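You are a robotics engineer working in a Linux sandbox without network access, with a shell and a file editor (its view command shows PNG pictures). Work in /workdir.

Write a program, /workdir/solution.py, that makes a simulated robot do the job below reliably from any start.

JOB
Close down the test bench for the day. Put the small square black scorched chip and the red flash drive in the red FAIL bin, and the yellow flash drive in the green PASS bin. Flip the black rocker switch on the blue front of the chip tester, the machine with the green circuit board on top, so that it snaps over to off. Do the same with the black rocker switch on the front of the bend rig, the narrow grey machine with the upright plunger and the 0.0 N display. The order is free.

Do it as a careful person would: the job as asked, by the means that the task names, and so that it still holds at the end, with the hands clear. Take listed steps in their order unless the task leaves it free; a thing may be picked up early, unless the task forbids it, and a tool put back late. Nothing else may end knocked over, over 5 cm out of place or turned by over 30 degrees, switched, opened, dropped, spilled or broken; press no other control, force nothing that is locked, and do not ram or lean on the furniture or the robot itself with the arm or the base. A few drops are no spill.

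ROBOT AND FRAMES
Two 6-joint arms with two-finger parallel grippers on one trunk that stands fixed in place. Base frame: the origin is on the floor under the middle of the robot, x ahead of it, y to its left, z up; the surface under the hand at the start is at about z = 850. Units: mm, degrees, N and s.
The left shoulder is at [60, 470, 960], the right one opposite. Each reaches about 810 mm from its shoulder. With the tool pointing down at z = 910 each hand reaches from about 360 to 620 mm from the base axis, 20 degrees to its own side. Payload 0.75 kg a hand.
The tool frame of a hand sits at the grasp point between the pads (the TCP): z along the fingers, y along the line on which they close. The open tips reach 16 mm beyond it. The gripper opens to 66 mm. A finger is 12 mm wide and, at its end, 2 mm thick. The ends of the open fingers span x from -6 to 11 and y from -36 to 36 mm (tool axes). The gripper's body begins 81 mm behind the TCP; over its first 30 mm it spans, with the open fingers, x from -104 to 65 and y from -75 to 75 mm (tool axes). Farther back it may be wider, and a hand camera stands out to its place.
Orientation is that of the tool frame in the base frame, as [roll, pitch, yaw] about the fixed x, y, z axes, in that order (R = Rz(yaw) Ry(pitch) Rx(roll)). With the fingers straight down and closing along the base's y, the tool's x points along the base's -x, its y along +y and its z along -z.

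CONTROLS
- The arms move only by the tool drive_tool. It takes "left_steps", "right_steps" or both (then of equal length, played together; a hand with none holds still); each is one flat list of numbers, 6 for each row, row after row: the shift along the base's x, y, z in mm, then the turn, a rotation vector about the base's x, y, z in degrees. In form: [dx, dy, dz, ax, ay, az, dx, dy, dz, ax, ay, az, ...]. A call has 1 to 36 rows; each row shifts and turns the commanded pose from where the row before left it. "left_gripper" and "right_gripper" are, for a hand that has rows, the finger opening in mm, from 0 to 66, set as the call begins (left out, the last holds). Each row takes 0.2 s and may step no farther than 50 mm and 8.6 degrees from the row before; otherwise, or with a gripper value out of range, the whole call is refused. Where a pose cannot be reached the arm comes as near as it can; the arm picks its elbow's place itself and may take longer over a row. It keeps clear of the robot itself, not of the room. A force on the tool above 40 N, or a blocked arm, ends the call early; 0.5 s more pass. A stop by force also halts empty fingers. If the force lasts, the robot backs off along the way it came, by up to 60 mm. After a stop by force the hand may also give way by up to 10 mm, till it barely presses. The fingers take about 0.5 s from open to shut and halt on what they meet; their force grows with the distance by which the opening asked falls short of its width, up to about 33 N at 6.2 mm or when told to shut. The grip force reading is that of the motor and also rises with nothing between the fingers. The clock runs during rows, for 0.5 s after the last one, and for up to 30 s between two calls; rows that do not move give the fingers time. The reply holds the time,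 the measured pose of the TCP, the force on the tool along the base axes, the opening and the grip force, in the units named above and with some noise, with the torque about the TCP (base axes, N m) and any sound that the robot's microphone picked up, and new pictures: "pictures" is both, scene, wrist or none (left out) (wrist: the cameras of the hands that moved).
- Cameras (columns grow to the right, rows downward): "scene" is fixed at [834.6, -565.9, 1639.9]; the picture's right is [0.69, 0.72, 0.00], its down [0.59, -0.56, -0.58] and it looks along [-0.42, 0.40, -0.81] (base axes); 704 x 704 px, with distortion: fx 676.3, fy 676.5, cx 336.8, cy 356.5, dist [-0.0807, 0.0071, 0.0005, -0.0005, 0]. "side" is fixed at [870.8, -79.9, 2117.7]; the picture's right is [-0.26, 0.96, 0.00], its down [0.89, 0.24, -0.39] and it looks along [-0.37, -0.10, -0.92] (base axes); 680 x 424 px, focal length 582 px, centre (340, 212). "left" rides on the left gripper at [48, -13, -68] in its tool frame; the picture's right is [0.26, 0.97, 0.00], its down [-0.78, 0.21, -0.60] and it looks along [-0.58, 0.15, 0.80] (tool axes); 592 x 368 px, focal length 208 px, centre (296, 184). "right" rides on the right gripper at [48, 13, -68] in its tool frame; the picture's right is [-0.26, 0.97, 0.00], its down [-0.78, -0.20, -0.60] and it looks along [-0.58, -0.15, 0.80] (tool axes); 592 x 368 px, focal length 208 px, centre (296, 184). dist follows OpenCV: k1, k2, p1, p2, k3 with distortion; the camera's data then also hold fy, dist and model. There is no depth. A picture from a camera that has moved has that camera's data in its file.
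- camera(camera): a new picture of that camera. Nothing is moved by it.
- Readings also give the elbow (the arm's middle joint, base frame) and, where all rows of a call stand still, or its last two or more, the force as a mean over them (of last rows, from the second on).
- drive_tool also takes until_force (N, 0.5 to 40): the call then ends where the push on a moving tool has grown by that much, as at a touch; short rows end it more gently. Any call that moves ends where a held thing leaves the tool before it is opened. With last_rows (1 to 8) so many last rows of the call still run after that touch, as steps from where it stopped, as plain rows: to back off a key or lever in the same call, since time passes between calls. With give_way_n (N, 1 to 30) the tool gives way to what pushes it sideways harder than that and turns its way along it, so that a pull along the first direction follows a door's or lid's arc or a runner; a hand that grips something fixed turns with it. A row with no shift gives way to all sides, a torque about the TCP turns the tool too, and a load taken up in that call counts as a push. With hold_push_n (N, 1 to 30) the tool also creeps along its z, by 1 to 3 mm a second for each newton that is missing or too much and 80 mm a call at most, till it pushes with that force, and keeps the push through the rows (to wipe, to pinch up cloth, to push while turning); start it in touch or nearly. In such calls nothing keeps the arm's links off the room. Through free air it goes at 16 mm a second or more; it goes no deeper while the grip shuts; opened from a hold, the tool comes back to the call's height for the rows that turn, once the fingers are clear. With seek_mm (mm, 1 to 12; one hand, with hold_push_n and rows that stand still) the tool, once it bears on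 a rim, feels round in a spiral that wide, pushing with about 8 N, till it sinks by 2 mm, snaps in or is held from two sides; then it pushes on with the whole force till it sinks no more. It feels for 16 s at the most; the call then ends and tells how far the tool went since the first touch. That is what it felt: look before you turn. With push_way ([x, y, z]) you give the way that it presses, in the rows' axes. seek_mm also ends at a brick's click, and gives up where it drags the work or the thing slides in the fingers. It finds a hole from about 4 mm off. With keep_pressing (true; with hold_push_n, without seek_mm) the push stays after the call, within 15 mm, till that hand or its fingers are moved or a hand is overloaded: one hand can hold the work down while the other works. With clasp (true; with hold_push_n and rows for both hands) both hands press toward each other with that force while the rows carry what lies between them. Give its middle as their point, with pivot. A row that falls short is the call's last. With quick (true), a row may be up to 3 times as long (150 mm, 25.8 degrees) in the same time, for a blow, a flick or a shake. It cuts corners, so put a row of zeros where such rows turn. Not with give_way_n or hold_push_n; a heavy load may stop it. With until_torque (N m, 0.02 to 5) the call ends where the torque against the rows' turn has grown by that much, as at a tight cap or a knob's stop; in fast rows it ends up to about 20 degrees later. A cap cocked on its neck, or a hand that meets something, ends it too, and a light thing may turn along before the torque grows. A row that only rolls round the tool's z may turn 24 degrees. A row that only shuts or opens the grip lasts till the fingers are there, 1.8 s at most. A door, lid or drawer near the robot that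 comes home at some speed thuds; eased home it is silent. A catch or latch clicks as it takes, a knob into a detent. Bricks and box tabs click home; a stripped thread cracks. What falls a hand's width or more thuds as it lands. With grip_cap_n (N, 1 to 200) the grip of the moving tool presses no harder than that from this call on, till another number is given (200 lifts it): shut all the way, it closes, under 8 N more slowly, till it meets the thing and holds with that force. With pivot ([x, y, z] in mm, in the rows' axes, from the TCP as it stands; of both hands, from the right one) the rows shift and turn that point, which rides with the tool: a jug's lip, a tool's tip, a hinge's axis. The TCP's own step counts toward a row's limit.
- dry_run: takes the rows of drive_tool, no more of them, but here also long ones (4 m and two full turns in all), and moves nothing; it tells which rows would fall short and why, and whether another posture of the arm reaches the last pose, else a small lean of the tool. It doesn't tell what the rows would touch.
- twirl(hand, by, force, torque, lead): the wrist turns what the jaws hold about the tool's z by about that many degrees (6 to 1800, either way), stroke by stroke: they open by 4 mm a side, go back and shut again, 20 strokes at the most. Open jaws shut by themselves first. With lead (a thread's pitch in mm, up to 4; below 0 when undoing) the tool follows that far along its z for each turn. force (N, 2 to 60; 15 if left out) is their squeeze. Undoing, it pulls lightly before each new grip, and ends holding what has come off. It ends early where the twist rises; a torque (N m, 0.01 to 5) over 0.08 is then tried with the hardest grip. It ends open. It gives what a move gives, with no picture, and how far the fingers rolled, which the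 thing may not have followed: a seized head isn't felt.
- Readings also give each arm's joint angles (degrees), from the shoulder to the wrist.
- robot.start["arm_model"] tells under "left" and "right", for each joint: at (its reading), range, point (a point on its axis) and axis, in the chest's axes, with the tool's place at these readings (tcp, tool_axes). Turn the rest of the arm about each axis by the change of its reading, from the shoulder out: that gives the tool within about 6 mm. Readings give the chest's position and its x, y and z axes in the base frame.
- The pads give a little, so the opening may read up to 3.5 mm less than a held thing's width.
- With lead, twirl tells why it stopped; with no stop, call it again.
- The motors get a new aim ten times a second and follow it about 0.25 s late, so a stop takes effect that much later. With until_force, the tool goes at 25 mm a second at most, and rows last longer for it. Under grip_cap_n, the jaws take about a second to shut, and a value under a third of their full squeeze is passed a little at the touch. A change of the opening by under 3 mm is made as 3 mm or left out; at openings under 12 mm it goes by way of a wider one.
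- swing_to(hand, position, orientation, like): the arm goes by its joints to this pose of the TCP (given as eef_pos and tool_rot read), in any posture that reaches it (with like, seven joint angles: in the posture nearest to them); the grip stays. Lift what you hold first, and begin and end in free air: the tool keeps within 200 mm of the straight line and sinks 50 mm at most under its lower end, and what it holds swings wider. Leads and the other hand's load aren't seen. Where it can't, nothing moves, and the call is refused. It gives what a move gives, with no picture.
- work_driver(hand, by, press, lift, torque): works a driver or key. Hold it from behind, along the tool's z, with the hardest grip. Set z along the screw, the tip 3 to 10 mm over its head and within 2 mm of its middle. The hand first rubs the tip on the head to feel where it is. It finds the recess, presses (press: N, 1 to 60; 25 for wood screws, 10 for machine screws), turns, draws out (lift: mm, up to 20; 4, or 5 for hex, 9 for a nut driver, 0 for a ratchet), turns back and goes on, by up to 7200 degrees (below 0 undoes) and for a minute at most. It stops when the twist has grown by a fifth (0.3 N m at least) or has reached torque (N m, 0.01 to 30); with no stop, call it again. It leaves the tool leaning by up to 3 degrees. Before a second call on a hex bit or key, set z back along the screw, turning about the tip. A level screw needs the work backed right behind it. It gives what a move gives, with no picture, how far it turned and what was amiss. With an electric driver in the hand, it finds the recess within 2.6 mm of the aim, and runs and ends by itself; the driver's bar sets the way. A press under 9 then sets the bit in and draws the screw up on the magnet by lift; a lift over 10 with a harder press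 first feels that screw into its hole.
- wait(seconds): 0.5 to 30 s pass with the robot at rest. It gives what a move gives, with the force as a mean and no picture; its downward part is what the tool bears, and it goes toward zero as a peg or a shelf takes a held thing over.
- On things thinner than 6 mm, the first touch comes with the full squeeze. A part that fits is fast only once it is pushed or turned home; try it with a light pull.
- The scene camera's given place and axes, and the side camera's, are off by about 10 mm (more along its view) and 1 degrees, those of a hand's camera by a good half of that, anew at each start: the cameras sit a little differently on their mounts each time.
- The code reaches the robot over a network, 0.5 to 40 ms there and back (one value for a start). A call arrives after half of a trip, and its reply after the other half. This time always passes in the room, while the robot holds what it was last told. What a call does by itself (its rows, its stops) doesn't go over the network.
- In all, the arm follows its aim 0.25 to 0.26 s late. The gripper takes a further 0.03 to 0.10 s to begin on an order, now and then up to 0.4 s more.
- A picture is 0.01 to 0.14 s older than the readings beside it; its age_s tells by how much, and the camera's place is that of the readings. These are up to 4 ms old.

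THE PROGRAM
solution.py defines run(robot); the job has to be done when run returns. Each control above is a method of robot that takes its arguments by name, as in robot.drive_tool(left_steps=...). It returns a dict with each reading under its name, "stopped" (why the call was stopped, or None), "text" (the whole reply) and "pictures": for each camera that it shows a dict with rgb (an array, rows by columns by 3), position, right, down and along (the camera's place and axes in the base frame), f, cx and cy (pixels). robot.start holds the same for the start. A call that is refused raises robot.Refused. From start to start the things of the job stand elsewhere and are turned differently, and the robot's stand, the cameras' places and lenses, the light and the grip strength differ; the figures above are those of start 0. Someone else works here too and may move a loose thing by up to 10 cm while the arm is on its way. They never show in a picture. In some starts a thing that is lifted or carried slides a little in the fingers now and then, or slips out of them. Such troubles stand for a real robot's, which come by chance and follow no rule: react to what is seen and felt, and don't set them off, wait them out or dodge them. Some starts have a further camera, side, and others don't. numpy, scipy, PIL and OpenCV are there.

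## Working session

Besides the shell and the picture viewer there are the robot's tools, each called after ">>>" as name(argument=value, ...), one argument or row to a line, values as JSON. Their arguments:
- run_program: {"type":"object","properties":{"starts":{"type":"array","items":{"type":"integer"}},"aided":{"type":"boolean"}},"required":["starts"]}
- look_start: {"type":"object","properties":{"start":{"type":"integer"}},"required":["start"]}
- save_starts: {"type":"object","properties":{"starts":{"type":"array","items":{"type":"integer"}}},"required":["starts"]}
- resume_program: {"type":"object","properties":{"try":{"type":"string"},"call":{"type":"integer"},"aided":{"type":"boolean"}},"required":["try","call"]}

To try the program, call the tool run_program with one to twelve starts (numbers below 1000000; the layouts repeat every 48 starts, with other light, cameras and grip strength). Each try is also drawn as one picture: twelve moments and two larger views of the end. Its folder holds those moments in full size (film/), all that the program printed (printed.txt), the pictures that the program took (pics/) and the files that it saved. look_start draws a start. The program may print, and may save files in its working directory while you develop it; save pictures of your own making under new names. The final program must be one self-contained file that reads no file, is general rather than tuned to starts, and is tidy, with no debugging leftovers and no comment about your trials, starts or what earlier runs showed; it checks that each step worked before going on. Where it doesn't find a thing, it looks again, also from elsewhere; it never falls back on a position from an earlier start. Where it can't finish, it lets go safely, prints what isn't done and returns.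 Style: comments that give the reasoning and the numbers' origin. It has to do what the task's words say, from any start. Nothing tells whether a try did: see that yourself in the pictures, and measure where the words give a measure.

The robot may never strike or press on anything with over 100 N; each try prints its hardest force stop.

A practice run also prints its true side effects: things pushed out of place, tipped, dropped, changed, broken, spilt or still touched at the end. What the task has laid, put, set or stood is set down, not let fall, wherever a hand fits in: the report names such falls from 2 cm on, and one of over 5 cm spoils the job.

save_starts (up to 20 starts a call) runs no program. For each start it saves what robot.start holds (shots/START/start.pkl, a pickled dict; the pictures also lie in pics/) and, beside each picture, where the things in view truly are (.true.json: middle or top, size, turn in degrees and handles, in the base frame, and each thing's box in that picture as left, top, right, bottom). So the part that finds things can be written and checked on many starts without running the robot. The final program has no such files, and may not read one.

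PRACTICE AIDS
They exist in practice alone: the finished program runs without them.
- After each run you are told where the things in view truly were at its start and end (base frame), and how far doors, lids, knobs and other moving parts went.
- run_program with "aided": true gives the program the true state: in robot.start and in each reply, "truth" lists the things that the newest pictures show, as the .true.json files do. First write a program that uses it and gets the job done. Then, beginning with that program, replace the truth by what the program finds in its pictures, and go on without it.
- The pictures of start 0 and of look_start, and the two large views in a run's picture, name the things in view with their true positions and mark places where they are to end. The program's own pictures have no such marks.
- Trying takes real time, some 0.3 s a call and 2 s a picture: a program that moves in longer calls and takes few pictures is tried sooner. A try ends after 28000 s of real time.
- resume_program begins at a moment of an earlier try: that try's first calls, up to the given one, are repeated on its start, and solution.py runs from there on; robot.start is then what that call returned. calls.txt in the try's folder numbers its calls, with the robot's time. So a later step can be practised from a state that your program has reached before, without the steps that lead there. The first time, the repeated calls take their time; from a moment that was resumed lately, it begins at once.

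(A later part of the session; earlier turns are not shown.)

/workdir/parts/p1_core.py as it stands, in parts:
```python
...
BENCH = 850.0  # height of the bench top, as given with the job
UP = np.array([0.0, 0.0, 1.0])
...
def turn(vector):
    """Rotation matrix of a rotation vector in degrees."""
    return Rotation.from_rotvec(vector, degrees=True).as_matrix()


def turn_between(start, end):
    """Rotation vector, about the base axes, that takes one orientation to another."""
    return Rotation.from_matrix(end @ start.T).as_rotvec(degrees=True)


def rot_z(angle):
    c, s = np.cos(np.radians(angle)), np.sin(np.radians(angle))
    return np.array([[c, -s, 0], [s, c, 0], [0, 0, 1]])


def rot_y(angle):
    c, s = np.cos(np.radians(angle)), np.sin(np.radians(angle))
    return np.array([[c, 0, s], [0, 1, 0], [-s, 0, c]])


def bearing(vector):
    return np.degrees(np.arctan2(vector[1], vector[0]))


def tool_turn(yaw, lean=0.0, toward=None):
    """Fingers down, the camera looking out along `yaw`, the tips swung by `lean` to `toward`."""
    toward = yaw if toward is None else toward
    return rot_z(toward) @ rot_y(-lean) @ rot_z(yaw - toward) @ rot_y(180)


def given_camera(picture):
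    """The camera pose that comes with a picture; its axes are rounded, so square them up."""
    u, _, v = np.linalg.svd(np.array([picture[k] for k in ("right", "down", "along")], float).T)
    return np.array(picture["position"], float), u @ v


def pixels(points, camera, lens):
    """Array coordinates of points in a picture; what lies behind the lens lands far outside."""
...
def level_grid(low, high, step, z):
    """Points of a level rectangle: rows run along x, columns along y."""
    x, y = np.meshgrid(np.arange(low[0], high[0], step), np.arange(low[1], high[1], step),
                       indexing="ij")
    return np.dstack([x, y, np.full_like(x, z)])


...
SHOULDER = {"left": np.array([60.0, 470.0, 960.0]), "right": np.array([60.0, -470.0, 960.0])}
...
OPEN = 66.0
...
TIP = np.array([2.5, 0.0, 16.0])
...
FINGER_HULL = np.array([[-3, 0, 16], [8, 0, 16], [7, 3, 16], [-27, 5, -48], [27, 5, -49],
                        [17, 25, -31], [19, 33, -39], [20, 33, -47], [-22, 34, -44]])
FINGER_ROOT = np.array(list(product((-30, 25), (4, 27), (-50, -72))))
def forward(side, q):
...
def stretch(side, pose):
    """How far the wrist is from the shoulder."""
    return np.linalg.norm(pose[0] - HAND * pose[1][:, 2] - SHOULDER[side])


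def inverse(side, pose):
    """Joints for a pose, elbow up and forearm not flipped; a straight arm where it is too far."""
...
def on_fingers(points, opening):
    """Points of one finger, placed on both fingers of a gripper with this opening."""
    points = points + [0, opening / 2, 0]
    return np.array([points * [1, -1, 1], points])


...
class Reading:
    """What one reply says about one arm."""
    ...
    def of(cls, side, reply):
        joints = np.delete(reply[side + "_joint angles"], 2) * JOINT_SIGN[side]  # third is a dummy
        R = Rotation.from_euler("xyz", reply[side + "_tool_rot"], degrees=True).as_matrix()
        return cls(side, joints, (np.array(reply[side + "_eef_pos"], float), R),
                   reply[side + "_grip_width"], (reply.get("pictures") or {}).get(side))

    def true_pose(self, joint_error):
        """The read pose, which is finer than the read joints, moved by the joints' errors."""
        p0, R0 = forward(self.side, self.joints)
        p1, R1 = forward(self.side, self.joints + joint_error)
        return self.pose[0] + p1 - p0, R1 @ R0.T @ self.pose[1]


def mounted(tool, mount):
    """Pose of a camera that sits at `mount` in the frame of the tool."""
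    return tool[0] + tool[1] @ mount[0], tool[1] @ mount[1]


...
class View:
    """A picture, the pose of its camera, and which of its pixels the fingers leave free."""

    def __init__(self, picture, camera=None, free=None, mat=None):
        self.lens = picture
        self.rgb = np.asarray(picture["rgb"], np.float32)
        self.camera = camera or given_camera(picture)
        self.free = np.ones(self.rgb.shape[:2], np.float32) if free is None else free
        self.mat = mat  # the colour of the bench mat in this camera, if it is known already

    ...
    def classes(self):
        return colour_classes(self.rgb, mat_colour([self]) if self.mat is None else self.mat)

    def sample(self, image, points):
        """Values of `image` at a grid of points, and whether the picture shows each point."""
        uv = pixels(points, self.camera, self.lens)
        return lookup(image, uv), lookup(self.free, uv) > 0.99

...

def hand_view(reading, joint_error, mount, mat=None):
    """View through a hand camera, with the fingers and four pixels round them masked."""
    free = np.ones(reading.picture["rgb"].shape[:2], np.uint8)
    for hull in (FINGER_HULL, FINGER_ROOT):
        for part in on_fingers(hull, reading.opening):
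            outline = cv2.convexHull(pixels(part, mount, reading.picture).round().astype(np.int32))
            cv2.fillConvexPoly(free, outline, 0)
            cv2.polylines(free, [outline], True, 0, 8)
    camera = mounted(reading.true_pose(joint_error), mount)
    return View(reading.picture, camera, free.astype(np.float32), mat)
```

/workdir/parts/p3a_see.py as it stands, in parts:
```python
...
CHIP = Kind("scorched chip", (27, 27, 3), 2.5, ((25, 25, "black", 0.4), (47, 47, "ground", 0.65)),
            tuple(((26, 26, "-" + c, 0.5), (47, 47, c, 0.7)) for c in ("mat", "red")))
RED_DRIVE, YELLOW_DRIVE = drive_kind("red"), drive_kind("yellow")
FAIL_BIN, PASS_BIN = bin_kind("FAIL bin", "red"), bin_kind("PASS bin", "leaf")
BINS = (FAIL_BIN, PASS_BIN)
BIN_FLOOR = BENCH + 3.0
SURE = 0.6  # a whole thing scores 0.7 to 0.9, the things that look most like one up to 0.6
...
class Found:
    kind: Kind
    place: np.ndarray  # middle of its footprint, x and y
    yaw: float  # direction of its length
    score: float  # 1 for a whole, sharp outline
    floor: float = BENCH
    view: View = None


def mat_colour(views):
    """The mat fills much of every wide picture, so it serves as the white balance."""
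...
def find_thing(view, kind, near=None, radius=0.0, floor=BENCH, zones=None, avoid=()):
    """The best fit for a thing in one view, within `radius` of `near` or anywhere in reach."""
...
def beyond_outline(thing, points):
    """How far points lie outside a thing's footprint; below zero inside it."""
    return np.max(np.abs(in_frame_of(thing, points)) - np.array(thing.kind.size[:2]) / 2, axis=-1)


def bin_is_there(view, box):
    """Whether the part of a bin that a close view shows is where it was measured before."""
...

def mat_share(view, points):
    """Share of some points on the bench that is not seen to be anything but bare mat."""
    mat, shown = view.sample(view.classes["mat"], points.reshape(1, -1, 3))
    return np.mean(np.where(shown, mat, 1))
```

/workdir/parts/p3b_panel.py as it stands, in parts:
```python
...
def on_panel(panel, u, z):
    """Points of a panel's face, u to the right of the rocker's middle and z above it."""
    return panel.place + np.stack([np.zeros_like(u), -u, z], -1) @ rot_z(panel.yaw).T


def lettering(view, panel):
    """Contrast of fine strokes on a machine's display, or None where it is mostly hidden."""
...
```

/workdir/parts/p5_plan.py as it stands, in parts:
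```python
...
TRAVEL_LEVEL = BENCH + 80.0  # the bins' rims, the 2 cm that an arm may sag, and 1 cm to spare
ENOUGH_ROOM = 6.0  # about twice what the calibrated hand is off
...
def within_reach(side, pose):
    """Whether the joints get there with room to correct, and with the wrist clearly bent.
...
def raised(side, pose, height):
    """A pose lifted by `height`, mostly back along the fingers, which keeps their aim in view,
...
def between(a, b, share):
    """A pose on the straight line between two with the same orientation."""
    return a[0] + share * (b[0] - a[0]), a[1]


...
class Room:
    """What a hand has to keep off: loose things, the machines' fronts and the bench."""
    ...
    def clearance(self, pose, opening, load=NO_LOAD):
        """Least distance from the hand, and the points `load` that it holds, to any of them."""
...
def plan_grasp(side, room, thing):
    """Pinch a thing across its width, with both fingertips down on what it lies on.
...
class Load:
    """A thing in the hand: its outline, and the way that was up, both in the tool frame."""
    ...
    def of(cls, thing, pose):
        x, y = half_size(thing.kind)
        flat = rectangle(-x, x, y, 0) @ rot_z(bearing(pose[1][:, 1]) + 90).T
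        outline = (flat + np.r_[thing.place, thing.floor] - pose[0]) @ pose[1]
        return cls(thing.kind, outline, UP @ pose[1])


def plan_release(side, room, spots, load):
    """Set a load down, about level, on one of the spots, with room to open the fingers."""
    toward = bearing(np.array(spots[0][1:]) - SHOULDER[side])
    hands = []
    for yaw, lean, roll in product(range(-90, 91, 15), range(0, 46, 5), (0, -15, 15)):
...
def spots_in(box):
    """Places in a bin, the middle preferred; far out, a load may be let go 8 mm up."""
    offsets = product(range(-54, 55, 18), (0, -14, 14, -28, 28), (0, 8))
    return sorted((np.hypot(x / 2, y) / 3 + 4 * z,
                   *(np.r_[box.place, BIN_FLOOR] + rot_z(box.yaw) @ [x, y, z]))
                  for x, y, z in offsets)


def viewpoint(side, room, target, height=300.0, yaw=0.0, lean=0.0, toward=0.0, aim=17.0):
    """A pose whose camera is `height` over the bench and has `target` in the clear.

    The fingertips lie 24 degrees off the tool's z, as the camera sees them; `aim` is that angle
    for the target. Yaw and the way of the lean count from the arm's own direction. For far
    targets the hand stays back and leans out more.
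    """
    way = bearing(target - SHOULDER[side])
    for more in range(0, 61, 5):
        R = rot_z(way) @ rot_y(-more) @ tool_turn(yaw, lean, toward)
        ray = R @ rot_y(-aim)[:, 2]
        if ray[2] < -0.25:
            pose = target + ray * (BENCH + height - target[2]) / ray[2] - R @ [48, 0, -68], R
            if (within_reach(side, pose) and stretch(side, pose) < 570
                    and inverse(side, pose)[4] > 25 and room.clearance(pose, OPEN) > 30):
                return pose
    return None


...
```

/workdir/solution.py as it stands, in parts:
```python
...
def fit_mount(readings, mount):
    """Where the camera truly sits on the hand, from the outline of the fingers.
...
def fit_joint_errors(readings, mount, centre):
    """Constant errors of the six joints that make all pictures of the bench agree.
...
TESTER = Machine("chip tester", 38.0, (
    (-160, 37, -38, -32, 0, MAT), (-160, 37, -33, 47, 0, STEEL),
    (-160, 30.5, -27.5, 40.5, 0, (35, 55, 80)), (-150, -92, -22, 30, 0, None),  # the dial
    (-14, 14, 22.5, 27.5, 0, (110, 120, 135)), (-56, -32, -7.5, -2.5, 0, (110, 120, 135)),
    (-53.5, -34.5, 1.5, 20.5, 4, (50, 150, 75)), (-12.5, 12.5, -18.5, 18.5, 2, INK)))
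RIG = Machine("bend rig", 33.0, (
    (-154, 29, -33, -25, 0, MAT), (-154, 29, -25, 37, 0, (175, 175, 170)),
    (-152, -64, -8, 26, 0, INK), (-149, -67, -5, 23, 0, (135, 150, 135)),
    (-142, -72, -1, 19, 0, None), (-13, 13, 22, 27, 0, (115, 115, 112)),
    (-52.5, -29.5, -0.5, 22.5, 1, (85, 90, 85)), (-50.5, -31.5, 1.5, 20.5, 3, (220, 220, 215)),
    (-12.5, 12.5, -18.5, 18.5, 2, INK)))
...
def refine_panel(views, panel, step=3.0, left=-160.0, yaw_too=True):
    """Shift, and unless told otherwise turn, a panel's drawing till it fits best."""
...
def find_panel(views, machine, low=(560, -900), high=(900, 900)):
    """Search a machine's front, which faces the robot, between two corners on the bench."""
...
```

```bash
cd /workdir && python3 - <<'E'
s=open('parts/p1_core.py').read()
a=s.index('def hand_view(')
s=s[:a]+'''def hand_view(reading, joint_error, mount, mat=None, load=None):
    """View through a hand camera; the fingers, their load and four pixels round them are masked."""
    free = np.ones(reading.picture["rgb"].shape[:2], np.uint8)
    parts = [*on_fingers(FINGER_HULL, reading.opening), *on_fingers(FINGER_ROOT, reading.opening)]
    if load:
        parts.append(np.vstack([load.outline, load.outline + load.kind.size[2] * load.up]))
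    for part in parts:
        outline = cv2.convexHull(pixels(part, mount, reading.picture).round().astype(np.int32))
        cv2.fillConvexPoly(free, outline, 0)
        cv2.polylines(free, [outline], True, 0, 8)
    camera = mounted(reading.true_pose(joint_error), mount)
    return View(reading.picture, camera, free.astype(np.float32), mat, reading.side)
'''
s=s.replace('''    def __init__(self, picture, camera=None, free=None, mat=None):
        self.lens = picture
''','''    def __init__(self, picture, camera=None, free=None, mat=None, hand=None):
        self.lens, self.hand = picture, hand
''')
open('parts/p1_core.py','w').write(s)

s=open('parts/p3a_see.py').read()
s=s.replace('''    view: View = None

''','''    view: View = None
    within: Kind = None  # the bin that the same picture shows it in

''',1)
open('parts/p3a_see.py','w').write(s)

s=open('parts/p5_plan.py').read()
a=s.index('def viewpoint(')
s=s[:a]+'''def viewpoint(side, room, target, height=300.0, yaw=0.0, lean=0.0, toward=0.0, aim=17.0, aside=0.0):
    """A pose whose camera is `height` over the bench and looks at `target`; or None.

    As the camera sees them, the fingertips lie 28 degrees off the tool's z; `aim` is that angle
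    for the target, and `aside` puts it to one side. Yaw and the way of the lean count from the
    arm's own direction. For far targets the hand stays back and leans out more.
    """
    way = bearing(target - SHOULDER[side])
    for more in range(0, 61, 5):
        R = rot_z(way) @ rot_y(-more) @ tool_turn(yaw, lean, toward)
        ray = R @ turn([aside, 0, 0]) @ rot_y(-aim)[:, 2]
        if ray[2] < -0.25:
            pose = target + ray * (BENCH + height - target[2]) / ray[2] - R @ [48, 0, -68], R
            if (within_reach(side, pose) and stretch(side, pose) < 570
                    and inverse(side, pose)[4] > 25 and room.clearance(pose, OPEN) > 30):
                return pose
    return None


NOSE = np.array([-3.0, 0.0, 16.0])  # the edge of the shut fingertips that leads in a push
PRESS_HEIGHT = 10.0  # above the pivot: the rocker's upper half, 15 mm high, is its off side
APPROACH = ((110, 55), (70, 25), (42, 8), (24, 0), (13, 0))  # the nose's way in: back, and up


@dataclass
class Press:
    """How the hand stands to a rocker: its greatest lean, and its turn off the arm's line."""
    side: str
    lean: float
    swing: float
    cost: float = 0.0

    def way(self, panel):
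        return rot_z(bearing(panel.place - SHOULDER[self.side]) + self.swing)[:, 0]

    def nose(self, panel, back, up):
        return panel.place - back * self.way(panel) + (PRESS_HEIGHT + up) * UP

    def pose(self, panel, back, up):
        """The hand is as level as a clearly bent wrist allows, so it lies flatter as the arm
        reaches out. Near full stretch, the shoulder's stop at 70 degrees leaves less bend."""
        nose = self.nose(panel, back, up)
        bend = np.interp(np.hypot(*(nose - SHOULDER[self.side])[:2]), (760, 785, 803), (24, 15, 7))
        for lean in np.arange(self.lean, 20, -0.5):
            R = tool_turn(bearing(self.way(panel)), lean)
            if inverse(self.side, (nose - R @ NOSE, R))[4] >= bend:
                break
        return nose - R @ NOSE, R


def plan_press(side, things, panel):
    """The way to a rocker that keeps the hand camera, which hangs underneath, off the bins."""
    plans = []
    for lean, swing in product((74, 55, 50, 45), (0, -10, 10, -20, 20)):
        plan = Press(side, lean, swing)
        poses = [plan.pose(panel, *stage) for stage in APPROACH + ((3, 0),)]
        gap = min(Room(things, []).clearance(pose, 0) for pose in poses)
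        plan.cost = (abs(swing) / 2 + (74 - lean) / 10 + 4 * max(15 - gap, 0)
                     + np.interp(stretch(side, poses[-1]), (560, 600, 606, 700), (0, 20, 100, 999)))
        plans.append(plan)
    return min(plans, key=lambda plan: plan.cost)
'''
open('parts/p5_plan.py','w').write(s)
E
cat > parts/p4_arm.py <<'E'


# ---------------------------------------------------------------- moving an arm

STILL = np.zeros(6)  # a row that only lets time pass


class Setback(Exception):
    """A step did not work out. The hand draws back, and the job goes on from a fresh look."""


class Arm:
    """One arm, steered by its true pose: the reading, corrected by the calibration.

    The soft joints rest up to 2 cm off their command, so every move is given as a step from
    where the hand is, and is followed by corrections where the place matters.
    """

    def __init__(self, robot, side):
        self.robot, self.side = robot, side
        self.reply, self.reading = robot.start, Reading.of(side, robot.start)
        (p, R), camera = self.reading.pose, given_camera(self.reading.picture)
        self.mount = R.T @ (camera[0] - p), R.T @ camera[1]
        self.joint_error = np.zeros(6)
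        self.calibrated = False
        self.mat = None  # the bench mat's colour in this hand's camera
        self.panels = {}  # the machines' fronts as this arm has measured them
        self.grip, self.load = OPEN, None
        self.clicked = False

    @property
    def pose(self):
        return self.reading.true_pose(self.joint_error)

    def drive(self, rows, grip=None, **options):
        """Play rows; tells why they were stopped, or None."""
        if grip is not None or self.reply.get("stopped"):  # a stop also halts the fingers
            self.grip = self.grip if grip is None else float(grip)
            options[self.side + "_gripper"] = self.grip
        for first in range(0, len(rows), 36):
            options[self.side + "_steps"] = np.ravel(rows[first:first + 36]).astype(float).tolist()
            self.reply = self.robot.drive_tool(**options)
            self.reading = Reading.of(self.side, self.reply)
            self.clicked |= "click" in str(self.reply.get("heard"))
            if self.reply["stopped"]:
                break
        return self.reply["stopped"]

    def follow(self, path, pace=35.0, **options):
        """Go through a list of poses on straight lines, `pace` mm a row."""
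        rows = []
        for a, b in zip([self.pose] + path, path):
            step = np.r_[b[0] - a[0], turn_between(a[1], b[1])]
            n = int(max(np.linalg.norm(step[:3]) / pace, np.linalg.norm(step[3:]) / 8)) + 1
            rows += [step / n] * n
        return self.drive(rows + [STILL], **options)

    def sweep(self, goal):
        """A straight line to `goal` on which the hand turns as the joints would turn it, so the
        wrist never takes the short way through its end stop."""
        start, end = self.reading.joints + self.joint_error, inverse(self.side, goal)
        here = self.pose[0]
        n = int(np.abs(end - start).max() / 20) + 1
        return [(here + s * (goal[0] - here), forward(self.side, start + s * (end - start))[1])
                for s in np.arange(1, n) / n] + [goal]

    def miss(self, goal):
        """How far off the hand is, in mm or degrees, whichever is more."""
        p, R = self.pose
        return max(np.linalg.norm(goal[0] - p), np.linalg.norm(turn_between(R, goal[1])))

    def settle(self, goal, within, tries=3):
        for _ in range(tries):
            if self.miss(goal) > within:
                self.follow([goal], pace=10)

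    def land(self, goal):
        """Go down to `goal` and on till the hand bears on something; tells how high that was.

        The force reading is mostly friction, but a hand that stands trails its command. The
        joints' play explains 5 mm of that, and each further mm presses with about 1 N.
        """
        stopped = self.follow([goal], pace=5)
        trailing = max(self.pose[0][2] - goal[0][2], 0)
        for _ in range(10):
            height = self.pose[0][2]
            if stopped or trailing > (6 if height - goal[0][2] < 4 else 14):
                break
            stopped = self.drive([[0, 0, -4, 0, 0, 0], STILL])
            trailing = max(trailing + 4 - (height - self.pose[0][2]), 0)
        return self.pose[0][2] - goal[0][2]

    def look(self):
        """A picture from the hand at rest. It is older than its reading, so wait a row first."""
        self.drive([STILL], pictures="wrist")
        return self.view(self.reading)

    def view(self, reading):
        return hand_view(reading, self.joint_error, self.mount, self.mat, self.load)
E
cat > parts/p6_job.py <<'E'


# ---------------------------------------------------------------- the job

SORTING = ((CHIP, FAIL_BIN), (RED_DRIVE, FAIL_BIN), (YELLOW_DRIVE, PASS_BIN))
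MOVED = 130.0  # a thing may be moved by 10 cm, and two cameras may disagree by 3 cm
PLAUSIBLE = 0.42  # a score that is worth a closer look
NO_WAY, RELAY, NEW_ARM = 1e3, 60.0, 20.0  # costs, on the scale of the plans
# Camera height, yaw, lean and way of the lean for the calibration: each wrist joint swings wide.
SURVEY = ((300, 0, 10, 0), (245, 50, 5, 60), (240, -50, 10, -60), (190, 20, 30, 0),
          (260, -25, 25, -50), (300, 30, 20, 70))


class Job:
    """What is known about the bench, and the steps that act on it."""

    def __init__(self, robot):
        self.robot = robot
        self.arms = [Arm(robot, side) for side in SHOULDER]
        self.known = {}  # each kind of loose thing, where it was last seen or put
        self.doubted = {kind: [] for kind in BINS + (CHIP, RED_DRIVE, YELLOW_DRIVE)}
        self.wide = []  # the fixed cameras' pictures, till a hand moves again
        self.boards = None  # the patch of the bench that the arms calibrate on
        self.done = set()

    # ------------------------------------------------------------ getting about

    def room(self, arm, without=None):
        return Room([thing for kind, thing in self.known.items() if kind is not without],
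                    list(arm.panels.values()))

    def other(self, arm):
        return self.arms[arm is self.arms[0]]

    def nearest(self, place):
        """The arm to look at a place with; one that is at work already is worth 15 cm."""
        return min(self.arms, key=lambda arm: np.linalg.norm(place[:2] - SHOULDER[arm.side][:2])
                   - 150 * arm.calibrated)

    def check_load(self, arm):
        """A load has left the fingers if they have closed further than its width allows."""
        if arm.load and arm.reply["stopped"]:
            arm.drive([STILL] * 3)
        if arm.load and arm.reading.opening < arm.load.kind.size[1] / 2:
            kind, arm.load = arm.load.kind, None
            self.known[kind] = Found(kind, arm.pose[0][:2], 0.0, 0.0)
            raise Setback(f"the {kind.name} left the fingers")

    def go(self, arm, path, **options):
        stopped = arm.follow(path, **options)
        self.check_load(arm)
        if stopped:
            raise Setback(f"the {arm.side} arm was stopped")

    def rise(self, arm):
        """Bring the fingertips and their load up to where they clear the bins."""
        for _ in range(3):
            p, R = arm.pose
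            lowest = p[2] + np.min(np.vstack([TIP, arm.load.outline if arm.load else TIP]) @ R[2])
            if lowest > TRAVEL_LEVEL - 12:
                break
            arm.follow([raised(arm.side, (p, R), TRAVEL_LEVEL - lowest)], pace=15)
            self.check_load(arm)

    def travel(self, arm, goal, grip=None):
        """Through free air, with the other arm out of the way."""
        self.park(self.other(arm))
        self.move(arm, goal, grip)

    def move(self, arm, goal, grip=None):
        self.wide = []
        self.rise(arm)
        if min(self.room(arm).clearance(pose, OPEN) for pose in arm.sweep(goal)) < ENOUGH_ROOM:
            # The hand is 20 cm long across: turn it well away from the machines.
            self.go(arm, [raised(arm.side, (arm.pose[0] - [70, 0, 0], arm.pose[1]), 40)])
            self.go(arm, arm.sweep(raised(arm.side, (goal[0] - [70, 0, 0], goal[1]), 40)))
        self.go(arm, arm.sweep(goal), grip=grip)

    def park(self, arm):
        """Ahead of its shoulder and 20 cm up, a hand is clear of the work and of the view."""
        rest = SHOULDER[arm.side] + [290, 0, 100], tool_turn(0)
        if arm.miss(rest) > 35:
            self.move(arm, rest)

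    # ------------------------------------------------------------ looking

    def calibrate(self, arm):
        """Survey the boards beside the chip, the richest texture, and the machines behind them."""
        readings = []
        for shift in ((0, 0), (-80, 0.3 * SHOULDER[arm.side][1])):
            if arm.calibrated:
                return
            for height, yaw, lean, toward in SURVEY:
                pose = viewpoint(arm.side, self.room(arm), np.r_[self.boards + shift, BENCH],
                                 height, yaw, lean, toward, aim=20)
                if pose is not None:
                    self.travel(arm, pose, OPEN)
                    arm.look()
                    readings.append(arm.reading)
            if len(readings) >= 4:
                mount = fit_mount(readings, arm.mount)
                error, spots = fit_joint_errors(readings, mount or arm.mount, self.boards)
                dbg('cal', arm.side, len(readings), mount and mount[0], error, spots)
                if mount and spots > 100 or any(shift):
                    arm.mount, arm.joint_error = mount or arm.mount, error * (spots > 30)
                    arm.calibrated = True
        views = [arm.view(reading) for reading in readings]
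        if views:
            arm.mat = mat_colour(views)
            self.note_panels(arm, views)

    def note_panels(self, arm, views):
        for machine in (TESTER, RIG):
            panel = arm.panels.get(machine) or find_panel(views, machine)
            dbg('panel', machine.name, panel.place, panel.yaw, panel.score)
            if panel.score > SURE:
                arm.panels[machine] = panel

    def spot(self, view, kind, near=None, radius=0.0):
        """The best fit for a thing, also where it lies in a bin or upside down after a fall."""
        fits = [find_thing(view, kind, near, radius, avoid=self.doubted[kind])]
        for zones in kind.overturned if fits[0].score < SURE else ():
            fit = find_thing(view, kind, near, radius, zones=zones, avoid=self.doubted[kind])
            fits.append(replace(fit, score=0.8 * fit.score))  # a plainer pattern says less
        for box in [self.known[b] for b in BINS if b in self.known and kind not in BINS]:
            if near is None or beyond_outline(box, near) < radius:
                # On a floor of its own colour a drive has no outline, only its label.
                zones = kind.zones[:2] if (kind, box.kind) == (RED_DRIVE, FAIL_BIN) else None
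                place, reach = (near, radius) if 0 < radius < 80 else (box.place, 80)
                fit = find_thing(view, kind, place, reach, BIN_FLOOR, zones)
                if shows_floor(view, box, fit.place):
                    fit.within = box.kind if box.view is view else None
                    fits = [f for f in fits if beyond_outline(box, f.place) > 0] + [fit]
        return max(fits, key=lambda fit: fit.score)

    def take_stock(self, view, wanted):
        """Renew the place of all that a view shows better than before; bins come first."""
        for kind in [kind for kind in self.doubted if kind in self.known]:
            last, fit = self.known[kind], self.spot(view, kind, self.known[kind].place, MOVED)
            renew = (kind in wanted or last.view is None or last.view.hand != view.hand
                     or fit.score > last.score or np.linalg.norm(fit.place - last.place) > 20)
            dbg('   see', kind.name, fit.place, round(fit.yaw), round(fit.score, 2), fit.within and fit.within.name, renew and fit.score >= SURE)
            if renew and fit.score >= SURE:
                self.known[kind] = fit

    def inspect(self, arm, *wanted):
        """Measure things from above the last of them, with the arm that is going to act."""
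        self.calibrate(arm)
        target = np.r_[self.known[wanted[-1]].place, BENCH]
        looks = [dict(aside=28), dict(aside=-28)] if arm.load else [{}, dict(height=210, yaw=35)]
        for look in looks:
            pose = viewpoint(arm.side, self.room(arm), target, **look)
            if pose is not None:
                self.travel(arm, pose, None if arm.load else OPEN)
                view = arm.look()
                self.take_stock(view, wanted)
                if all(self.known[kind].view is view for kind in wanted):
                    return
        missed = self.known.pop(next(kind for kind in wanted if self.known[kind].view is None
                                     or self.known[kind].view.hand != arm.side or kind is wanted[-1]))
        if missed.score > 0:
            self.doubted[missed.kind].append(missed.place)
        raise Setback(f"the {missed.kind.name} is not where it was thought to be")

    def wide_views(self):
        if not self.wide:
            for arm in self.arms:
                self.park(arm)
            names = [name for name in ("scene", "side") if name in self.robot.start["pictures"]]
            self.wide = [View(self.robot.camera(camera=name)["pictures"][name]) for name in names]
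        return self.wide

    def hand_views(self):
        """Pictures from both hands that together cover all that the arms reach."""
        for arm in self.arms:
            outward = np.sign(SHOULDER[arm.side][1])
            for x, y in ((360, 50), (600, 100), (620, 380), (560, 680), (380, 650), (400, 330)):
                pose = viewpoint(arm.side, self.room(arm), np.array([x, y * outward, BENCH]))
                if pose is not None:
                    self.travel(arm, pose, None if arm.load else OPEN)
                    yield arm.look()

    def locate(self, kind):
        """Where a thing was last seen; if that is not known, search the whole bench."""
        if kind in self.known:
            return self.known[kind]
        fits = []
        for view in self.wide_views():
            if kind not in BINS:
                self.take_stock(view, BINS)
            fits.append(self.spot(view, kind))
        if max(fit.score for fit in fits) < PLAUSIBLE or len(self.doubted[kind]) > 1:
            for view in self.hand_views():
                fits.append(self.spot(view, kind))
                if fits[-1].score > SURE + 0.1:
                    break
        best = max(fits, key=lambda fit: fit.score)
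        dbg('locate', kind.name, [(f.place, round(f.score, 2)) for f in fits])
        if best.score < PLAUSIBLE:
            self.doubted[kind] = []  # give the places that were ruled out a second chance
            raise Setback(f"the {kind.name} is nowhere to be seen")
        self.known[kind] = best
        return best

    # ------------------------------------------------------------ sorting

    def grasp_plan(self, arm, thing):
        return plan_grasp(arm.side, self.room(arm, thing.kind), thing)

    def bin_plan(self, arm, load, box):
        return plan_release(arm.side, self.room(arm, load.kind), spots_in(box), load)

    def relay_cost(self, arm, kind, box):
        """What it takes to pass a thing on by way of the bench, for the other arm to bin it."""
        other, upright = self.other(arm), (np.array([0, 0, BENCH + TIP[2]]), tool_turn(0, 10))
        plan = self.bin_plan(other, Load.of(Found(kind, np.zeros(2), 0, 1), upright), box)
        return plan.cost + RELAY + NEW_ARM * (not other.calibrated) if plan else NO_WAY

    def choose_arm(self, thing, box):
        """The arm that is to pick a thing up, and whether it then has to pass it on."""
        choices = []
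        for arm in self.arms:
            grasp = self.grasp_plan(arm, thing)
            if grasp:
                plan = self.bin_plan(arm, Load.of(thing, grasp.pose), box)
                ways = (plan.cost if plan else NO_WAY), self.relay_cost(arm, thing.kind, box)
                dbg('choice', arm.side, grasp.cost, ways)
                choices.append((grasp.cost + min(ways) + NEW_ARM * (not arm.calibrated), arm,
                                ways[1] < ways[0]))
        # A rough place may only seem out of reach: let the nearest arm measure it.
        return min(choices, key=lambda c: c[0])[1:] if choices else (self.nearest(thing.place), False)

    def pick(self, arm, thing):
        """Go down in stages, looking at each, since the thing may be moved at any time."""
        kind, plan = thing.kind, self.grasp_plan(arm, thing)
        if plan is None:
            raise Setback(f"the {arm.side} hand has no room to take the {kind.name}")
        dbg('grasp', plan.cost, plan.pose[0], plan.opening, inverse(arm.side, plan.pose))
        self.travel(arm, plan.above, plan.opening)
        arm.settle(plan.above, 4)
        shift = np.zeros(3)
        for share in (1, 0.45, 0.18, 0):
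            p, R = between(plan.pose, plan.above, share)
            if share == 0:
                height = arm.land((p + shift, R))
                dbg('landed', height)
                if height > 10:
                    raise Setback(f"something is in the way beside the {kind.name}")
            elif share < 1:
                self.go(arm, [(p + shift, R)], pace=12)
            fit = self.spot(arm.look(), kind, thing.place + shift[:2], 20)
            dbg('  close', share, fit.place - thing.place, round(fit.yaw - thing.yaw), round(fit.score, 2), arm.pose[0] - p - shift)
            shift[:2] = fit.place - thing.place
            if fit.score < PLAUSIBLE or np.linalg.norm(shift) > 12:
                raise Setback(f"the {kind.name} has moved")
        arm.drive([STILL] * 5, grip=0)
        # The pads give by up to 3.5 mm; any other width is not the thing, or not squarely.
        dbg('width', arm.reading.opening)
        if not -5 < arm.reading.opening - kind.size[1] < 4:
            arm.drive([STILL] * 4, grip=plan.opening)
            raise Setback(f"the fingers missed the {kind.name}")
        arm.load = Load.of(fit, arm.pose)
        del self.known[kind]
        self.rise(arm)

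    def set_down(self, arm, plan, floor, is_clear):
        """Lower the load, with a look at each stage, and let go of it once it rests."""
        dbg('release', plan.cost, plan.pose[0], inverse(arm.side, plan.pose))
        self.travel(arm, plan.above)
        arm.settle(plan.above, 4)
        for share in (1, 0.55):
            if share < 1:
                self.go(arm, [between(plan.pose, plan.above, share)], pace=12)
            if not is_clear(arm.look()):
                raise Setback(f"the place for the {arm.load.kind.name} has changed")
        self.go(arm, [between(plan.pose, plan.above, 0.2)], pace=12)
        height = arm.land(plan.pose)
        dbg('landed', height)
        self.check_load(arm)
        if height > 15:
            raise Setback(f"the {arm.load.kind.name} does not get down")
        self.known[arm.load.kind] = arm.load.lying(arm.pose, floor)
        arm.load = None
        arm.drive([STILL] * 4, grip=plan.opening)
        self.go(arm, [between(plan.pose, plan.above, 0.5), plan.above], pace=15)

    def put_on_bench(self, arm, passing_on):
        """Set the load on bare mat: where both arms reach it, or else close to the hand."""
        kind, other = arm.load.kind, self.other(arm)
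        views, room = self.wide_views(), self.room(arm)
        patch = level_grid((-55, -55), (56, 56), 5.0, 0.0)
        spots = []
        for spot in level_grid((270, -600), (560, 601), 20.0, BENCH).reshape(-1, 3):
            far = max(np.linalg.norm(spot - SHOULDER[a.side]) for a in (arm, other)[:1 + passing_on])
            gap = min([beyond_outline(thing, spot) for thing in room.things], default=100)
            bare = max(mat_share(view, spot + patch, unseen=0) for view in views)
            spots.append((max(far - 540, 0) / 2 + max(90 - gap, 0) + 300 * (1 - bare), *spot))
        for spot in sorted(spots)[:40:4]:
            plan = plan_release(arm.side, room, [spot], arm.load)
            if plan and (not passing_on or self.grasp_plan(other, arm.load.lying(plan.pose, BENCH))):
                around = np.array(spot[1:]) + 0.6 * patch
                return self.set_down(arm, plan, BENCH, lambda view: mat_share(view, around) > 0.8)
        raise Setback(f"there is no free place for the {kind.name}")

    def advance(self, kind, bin_kind):
        """Bring a thing one step nearer to its bin; true once it has been seen lying in it."""
        box = self.locate(bin_kind)
        arm = next((arm for arm in self.arms if arm.load), None)
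        if arm is None:
            thing = self.locate(kind)
            if thing.within is not bin_kind and beyond_outline(box, thing.place) < 0:
                self.inspect(self.nearest(box.place), kind, bin_kind)
                thing = self.known[kind]
            if thing.within is bin_kind:
                return True
            arm, passing_on = self.choose_arm(thing, self.known[bin_kind])
            if not passing_on:
                self.inspect(arm, bin_kind)
            self.inspect(arm, kind)
            self.pick(arm, self.known[kind])
        elif self.bin_plan(arm, arm.load, box):
            self.inspect(arm, bin_kind)
        box = self.known[bin_kind]
        plan = self.bin_plan(arm, arm.load, box)
        if plan and plan.cost <= self.relay_cost(arm, kind, box):
            if box.view.hand != arm.side:
                return False
            self.set_down(arm, plan, BIN_FLOOR, lambda view: bin_is_there(view, box))
        else:
            self.put_on_bench(arm, passing_on=True)
        return False

    def sort(self, kind, bin_kind):
        self.done.discard(kind)
        for _ in range(10):
            try:
                if self.advance(kind, bin_kind):
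                    self.done.add(kind)
                    return
            except Setback as setback:
                print(f"Setback: {setback}.")
        self.empty_hands()

    def empty_hands(self):
        for arm in self.arms * 3:
            try:
                if arm.load:
                    self.put_on_bench(arm, passing_on=False)
            except Setback as setback:
                print(f"Setback: {setback}.")

    # ------------------------------------------------------------ switching off

    def press_plan(self, machine):
        """The arm that gets at a machine's rocker best, and how."""
        things = list(self.known.values())
        if not any(machine in arm.panels for arm in self.arms):
            self.calibrate(self.nearest(self.boards))
        panel = next((arm.panels[machine] for arm in self.arms if machine in arm.panels), None)
        arm = min(self.arms, key=lambda arm: NEW_ARM * (not arm.calibrated)
                  + plan_press(arm.side, things, panel).cost) if panel else None
        for looker in [arm] if arm else self.arms:
            self.calibrate(looker)
            outward = np.sign(SHOULDER[looker.side][1])
            for y in (0, 250, 500):  # a front that the survey missed is looked for along the bench
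                pose = viewpoint(looker.side, self.room(looker), np.array([700, y * outward, BENCH]),
                                 height=220, lean=25, aim=30)
                if machine not in looker.panels and pose is not None:
                    self.travel(looker, pose, OPEN)
                    self.note_panels(looker, [looker.look()])
        if arm is None or machine not in arm.panels:
            raise Setback(f"the front of the {machine.name} has not been seen well")
        return arm, plan_press(arm.side, things, arm.panels[machine])

    def display(self, arm, machine):
        """How much lettering a machine's display shows, seen between the open fingers."""
        u0, u1, z0, z1 = machine.display
        middle = on_panel(arm.panels[machine], np.array((u0 + u1) / 2), np.array((z0 + z1) / 2))
        pose = viewpoint(arm.side, self.room(arm), middle, height=160, lean=25, aim=33)
        if pose is None:
            return None
        self.travel(arm, pose, OPEN)
        return lettering(arm.look(), arm.panels[machine])

    def press(self, arm, plan, machine, firm):
        """Push the upper half of a rocker with the shut fingertips till it clicks."""
        panel = arm.panels[machine]
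        dbg('press', plan, np.hypot(*(panel.place - SHOULDER[arm.side])[:2]))
        self.travel(arm, plan.pose(panel, *APPROACH[0]), 0)
        try:
            for stage in APPROACH[1:]:
                if stage[0] > 20:
                    seen = refine_panel([arm.look()], panel, 1.5, -62, yaw_too=False)
                    dbg('   refine', seen.place - panel.place, seen.score)
                    if seen.score > SURE and np.linalg.norm(seen.place - panel.place) < 15:
                        panel = seen
                self.go(arm, [plan.pose(panel, *stage)], pace=12)
                dbg('   stage', stage, arm.pose[0] - plan.pose(panel, *stage)[0], arm.reading.joints)
            self.push(arm, plan, panel, firm)
        finally:
            # Drawing back lets the arm sag by 2 cm, so it goes up at the same time.
            p, R = arm.pose
            arm.follow([(p - 20 * plan.way(panel) + 25 * UP, R), plan.pose(panel, 90, 70)], pace=12)

    def push(self, arm, plan, panel, firm):
        way, target = plan.way(panel), plan.nose(panel, 0, 0)
        # The arm gives by 2 N a mm at 650 mm of reach, and by 10 N a mm near full stretch; this
        # much beyond the touch makes about 30 N, more than the stiffest switch takes.
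        beyond = np.interp(np.hypot(*(target - SHOULDER[arm.side])[:2]), (650, 750, 800), (14, 8, 4))
        arm.clicked, trailing = False, 0.0
        for _ in range(25):
            p, R = arm.pose
            to_go = target - p - R @ NOSE
            left = to_go @ way
            dbg('   push', round(left, 1), to_go - left * way, round(trailing, 1), arm.reply[arm.side + '_wrist_force'], arm.clicked, arm.reply['stopped'])
            if arm.clicked or arm.reply["stopped"] or trailing > beyond + 3 or left < -8:
                return
            if firm and left < 11:
                # Friction alone reads up to 35 N out here, so a slow push is stopped too soon.
                arm.drive([np.r_[(left - 5 + firm * beyond) * way, 0, 0, 0], STILL])
                dbg('   firm', arm.reply[arm.side + '_wrist_force'], arm.clicked, arm.reply['stopped'])
                return
            steer = np.clip(to_go - left * way, -1.5, 1.5) * (left > 9)
            arm.drive([np.r_[2 * way + steer, 0, 0, 0], STILL])
            trailing = max(trailing + 2 - (arm.pose[0] - p) @ way, 0)

    def switch_off(self, machine):
        """Press, and go by the display going dark; by the click if the display can't be read."""
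        lit = None
        for firm in (0, 1, 0, 1.3, 1.3):
            try:
                arm, plan = self.press_plan(machine)
                lit = lit or self.display(arm, machine)
                self.press(arm, plan, machine, firm)
                now = self.display(arm, machine)
                dbg('display', lit, now, arm.clicked)
                if now < lit / 2 if now is not None and lit and lit > 0.035 else arm.clicked:
                    self.done.add(machine)
                    return
            except Setback as setback:
                print(f"Setback: {setback}.")

    # ------------------------------------------------------------ the whole of it

    def work(self):
        for kind in self.doubted:
            try:
                self.locate(kind)
            except Setback as setback:
                print(f"Setback: {setback}.")
        # The test boards lie to the right of the chip.
        self.boards = self.known[CHIP].place + [20, -90] if CHIP in self.known else np.array([580.0, 0])
        for kind, bin_kind in SORTING:
            self.sort(kind, bin_kind)
        for machine in (TESTER, RIG):
            self.switch_off(machine)
        # Someone else works here too: see that all is still where it was put.
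        for kind in self.done.intersection(self.known):
            self.known[kind].within = None
        for kind, bin_kind in SORTING:
            self.sort(kind, bin_kind)
        for arm in self.arms:
            self.park(arm)

    def report(self):
        open_steps = [f"the {kind.name} is not seen in the {box.name}" for kind, box in SORTING
                      if kind not in self.done]
        open_steps += [f"the {machine.name} is not seen to be off" for machine in (TESTER, RIG)
                       if machine not in self.done]
        print("Not done: " + "; ".join(open_steps) + "." if open_steps else "The bench is closed down.")


def run(robot):
    job = Job(robot)
    try:
        job.work()
    except (Setback, robot.Refused) as trouble:
        print(f"Stopped early: {trouble}.")
        job.empty_hands()
    job.report()
E
python3 - <<'E'
s=open('/workdir/parts/p3a_see.py').read()
a=s.index('def mat_share(')
s=s[:a]+'''def shows_floor(view, box, place):
    """Whether a place lies in a bin, and the line of sight to it passes inside the rim."""
    sight = view.camera[0] - np.r_[place, BIN_FLOOR]
    at_rim = place + sight[:2] * min((BENCH + box.kind.size[2] - BIN_FLOOR) / sight[2], 1)
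    return beyond_outline(box, place) < -5 and beyond_outline(box, at_rim) < 0


def mat_share(view, points, unseen=1.0):
    """Share of some points on the bench that is bare mat."""
    mat, shown = view.sample(view.classes["mat"], points.reshape(1, -1, 3))
    return np.mean(np.where(shown, mat, unseen))
'''
open('/workdir/parts/p3a_see.py','w').write(s)
s=open('/workdir/parts/p5_plan.py').read()
s=s.replace('''        return cls(thing.kind, outline, UP @ pose[1])
''','''        return cls(thing.kind, outline, UP @ pose[1])

    def lying(self, pose, floor):
        """Where the thing is to be expected when it is let go at this pose."""
        middle = pose[0] + pose[1] @ (self.outline.min(0) + self.outline.max(0)) / 2
        return Found(self.kind, middle[:2], bearing(pose[1][:, 1]) + 90, 0.0, floor)
''')
open('/workdir/parts/p5_plan.py','w').write(s)
E
cat > dev/x3.py <<'E'


# ---- dev helpers
import pickle, builtins, traceback, time
np.set_printoptions(precision=1,suppress=True,linewidth=200)
LOG=[]
def dbg(*a):
    with open('dbg.txt','a') as f: builtins.print(len(LOG)-1,*a,file=f)
def print(*a):
    builtins.print(*a); dbg('>>>',*a)
class Spy:
    def __init__(s,r): s.r=r; s.start=r.start; s.Refused=r.Refused; LOG.append(('start',{},r.start))
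    def __getattr__(s,n):
        def f(**k):
            o=getattr(s.r,n)(**k); LOG.append((n,k,o))
            if o.get('stopped') or o.get('heard'): dbg('!!!',o.get('stopped'),o.get('heard'))
            return o
        return f
_run=run; JOBS=[]
_init=Job.__init__
def _i(self,r): _init(self,r); JOBS.append(self)
Job.__init__=_i
def run(robot):
    try: _run(Spy(robot))
    finally:
        dbg('clock',LOG[-1][2].get('clock'),'cpu',time.process_time())
        for n,k,o in LOG:
            for p in (o.get('pictures') or {}).values(): p['rgb']=cv2.imencode('.png',np.asarray(p['rgb']))[1]
        pickle.dump((LOG,{a.side:(a.joint_error,a.mount) for a in JOBS[0].arms}),open('log.pkl','wb'))
E
cat > mk.sh <<'E'
cd /workdir; cat parts/p*.py dev/x3.py > solution.py; python3 -m py_compile solution.py
E
sh mk.sh; df -h /workdir | tail -1; du -sh runs
cd dev; cat > t_press1.py <<'E'
from t_plan import *
SURVEY
for s in range(40):
    W,P=WS[s]; out=f'{s:2d} '
    for p in P:
        t=time.time(); pl=min((plan_press(h,[W[b] for b in BINS],p) for h in SHOULDER),key=lambda q:q.cost)
        if pl.cost>8: out+=f' {pl.side[0]} {pl.lean} {pl.swing} c{pl.cost:.0f} g{Room([W[b] for b in BINS],[]).clearance(pl.pose(p,3,0),0):.0f} {inverse(pl.side,pl.pose(p,3,0)).round()} {time.time()-t:.1f}s'
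    for h in SHOULDER:
        V=[viewpoint(h,Room(list(W.values()),[]),np.r_[W[CHIP].place+[20,-90],BENCH],*x,aim=20) for x in SURVEY]
        V=[v for v in V if v is not None]
        out+=f' | {h[0]} n{len(V)} gap {min([Room([],P).clearance(v,66) for v in V],default=0):.0f}'
    print(out)
E
python3 t_press1.py
```

```text
/dev/vda        252G  2.0G   80G   3% /
280M	runs
 0  | l n6 gap 107 | r n6 gap 138
 1  | l n5 gap 162 | r n6 gap 92
 2  | l n6 gap 81 | r n6 gap 148
 3  | l n6 gap 112 | r n6 gap 101
 4  | l n6 gap 141 | r n6 gap 111
 5  r 74 0 c9 g30 [29. 56. 46.  0. 25.  0.] 0.1s | l n6 gap 112 | r n6 gap 132
 6  r 74 0 c75 g1 [29. 70. 30.  0.  7. -0.] 0.1s | l n6 gap 140 | r n6 gap 164
 7  r 74 0 c9 g34 [23. 55. 46.  0. 24.  0.] 0.1s | l n6 gap 106 | r n6 gap 140
 8  | l n6 gap 146 | r n6 gap 87
 9  l 74 0 c9 g30 [-26.  56.  46.   0.  25.   0.] 0.1s | l n6 gap 123 | r n6 gap 142
10  l 74 0 c10 g29 [-27.  56.  45.  -0.  25.   0.] 0.1s | l n6 gap 118 | r n6 gap 116
11  | l n5 gap 64 | r n6 gap 99
12  | l n6 gap 95 | r n6 gap 143
13  | l n6 gap 79 | r n6 gap 156
14  | l n6 gap 119 | r n6 gap 163
15  | l n6 gap 81 | r n6 gap 123
16  r 74 0 c12 g28 [24. 59. 42. -0. 22.  0.] 0.1s | l n6 gap 163 | r n6 gap 103
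17  | l n6 gap 81 | r n6 gap 80
18  | l n5 gap 149 | r n6 gap 81
19  r 74 0 c11 g32 [25. 57. 43.  0. 25. -0.] 0.1s | l n6 gap 93 | r n6 gap 134
20  | l n6 gap 135 | r n6 gap 163
21  | l n6 gap 163 | r n6 gap 84
22  l 74 0 c70 g0 [-28.  56.  45.   0.  25.   0.] 0.1s | l n6 gap 126 | r n6 gap 113
23  r 74 0 c12 g29 [12. 58. 42.  0. 23. -0.] 0.1s | l n4 gap 204 | r n6 gap 149
24  r 74 0 c14 g21 [29. 61. 39.  0. 18. -0.] 0.1s | l n6 gap 164 | r n6 gap 102
25  | l n6 gap 76 | r n6 gap 164
26  | l n6 gap 70 | r n6 gap 163
27  | l n6 gap 153 | r n6 gap 138
28  | l n6 gap 163 | r n6 gap 77
29  | l n6 gap 108 | r n6 gap 164
30  r 74 0 c28 g12 [29. 64. 36. -0. 13.  0.] 0.1s | l n6 gap 164 | r n6 gap 102
31  l 74 0 c9 g35 [-27.  55.  47.   0.  25.  -0.] 0.1s r 74 0 c10 g29 [29. 56. 45.  0. 24.  0.] 0.1s | l n6 gap 143 | r n6 gap 127
32  | l n6 gap 141 | r n6 gap 80
33  r 74 0 c14 g20 [21. 61. 39.  0. 18.  0.] 0.1s | l n6 gap 163 | r n6 gap 134
34  | l n6 gap 126 | r n6 gap 80
35  | l n6 gap 92 | r n6 gap 163
36  | l n6 gap 91 | r n6 gap 164
37  | l n6 gap 104 | r n6 gap 123
38  l 74 0 c8 g35 [-31.  55.  47.   0.  25.  -0.] 0.1s | l n6 gap 140 | r n6 gap 129
39  | l n6 gap 123 | r n6 gap 163
```

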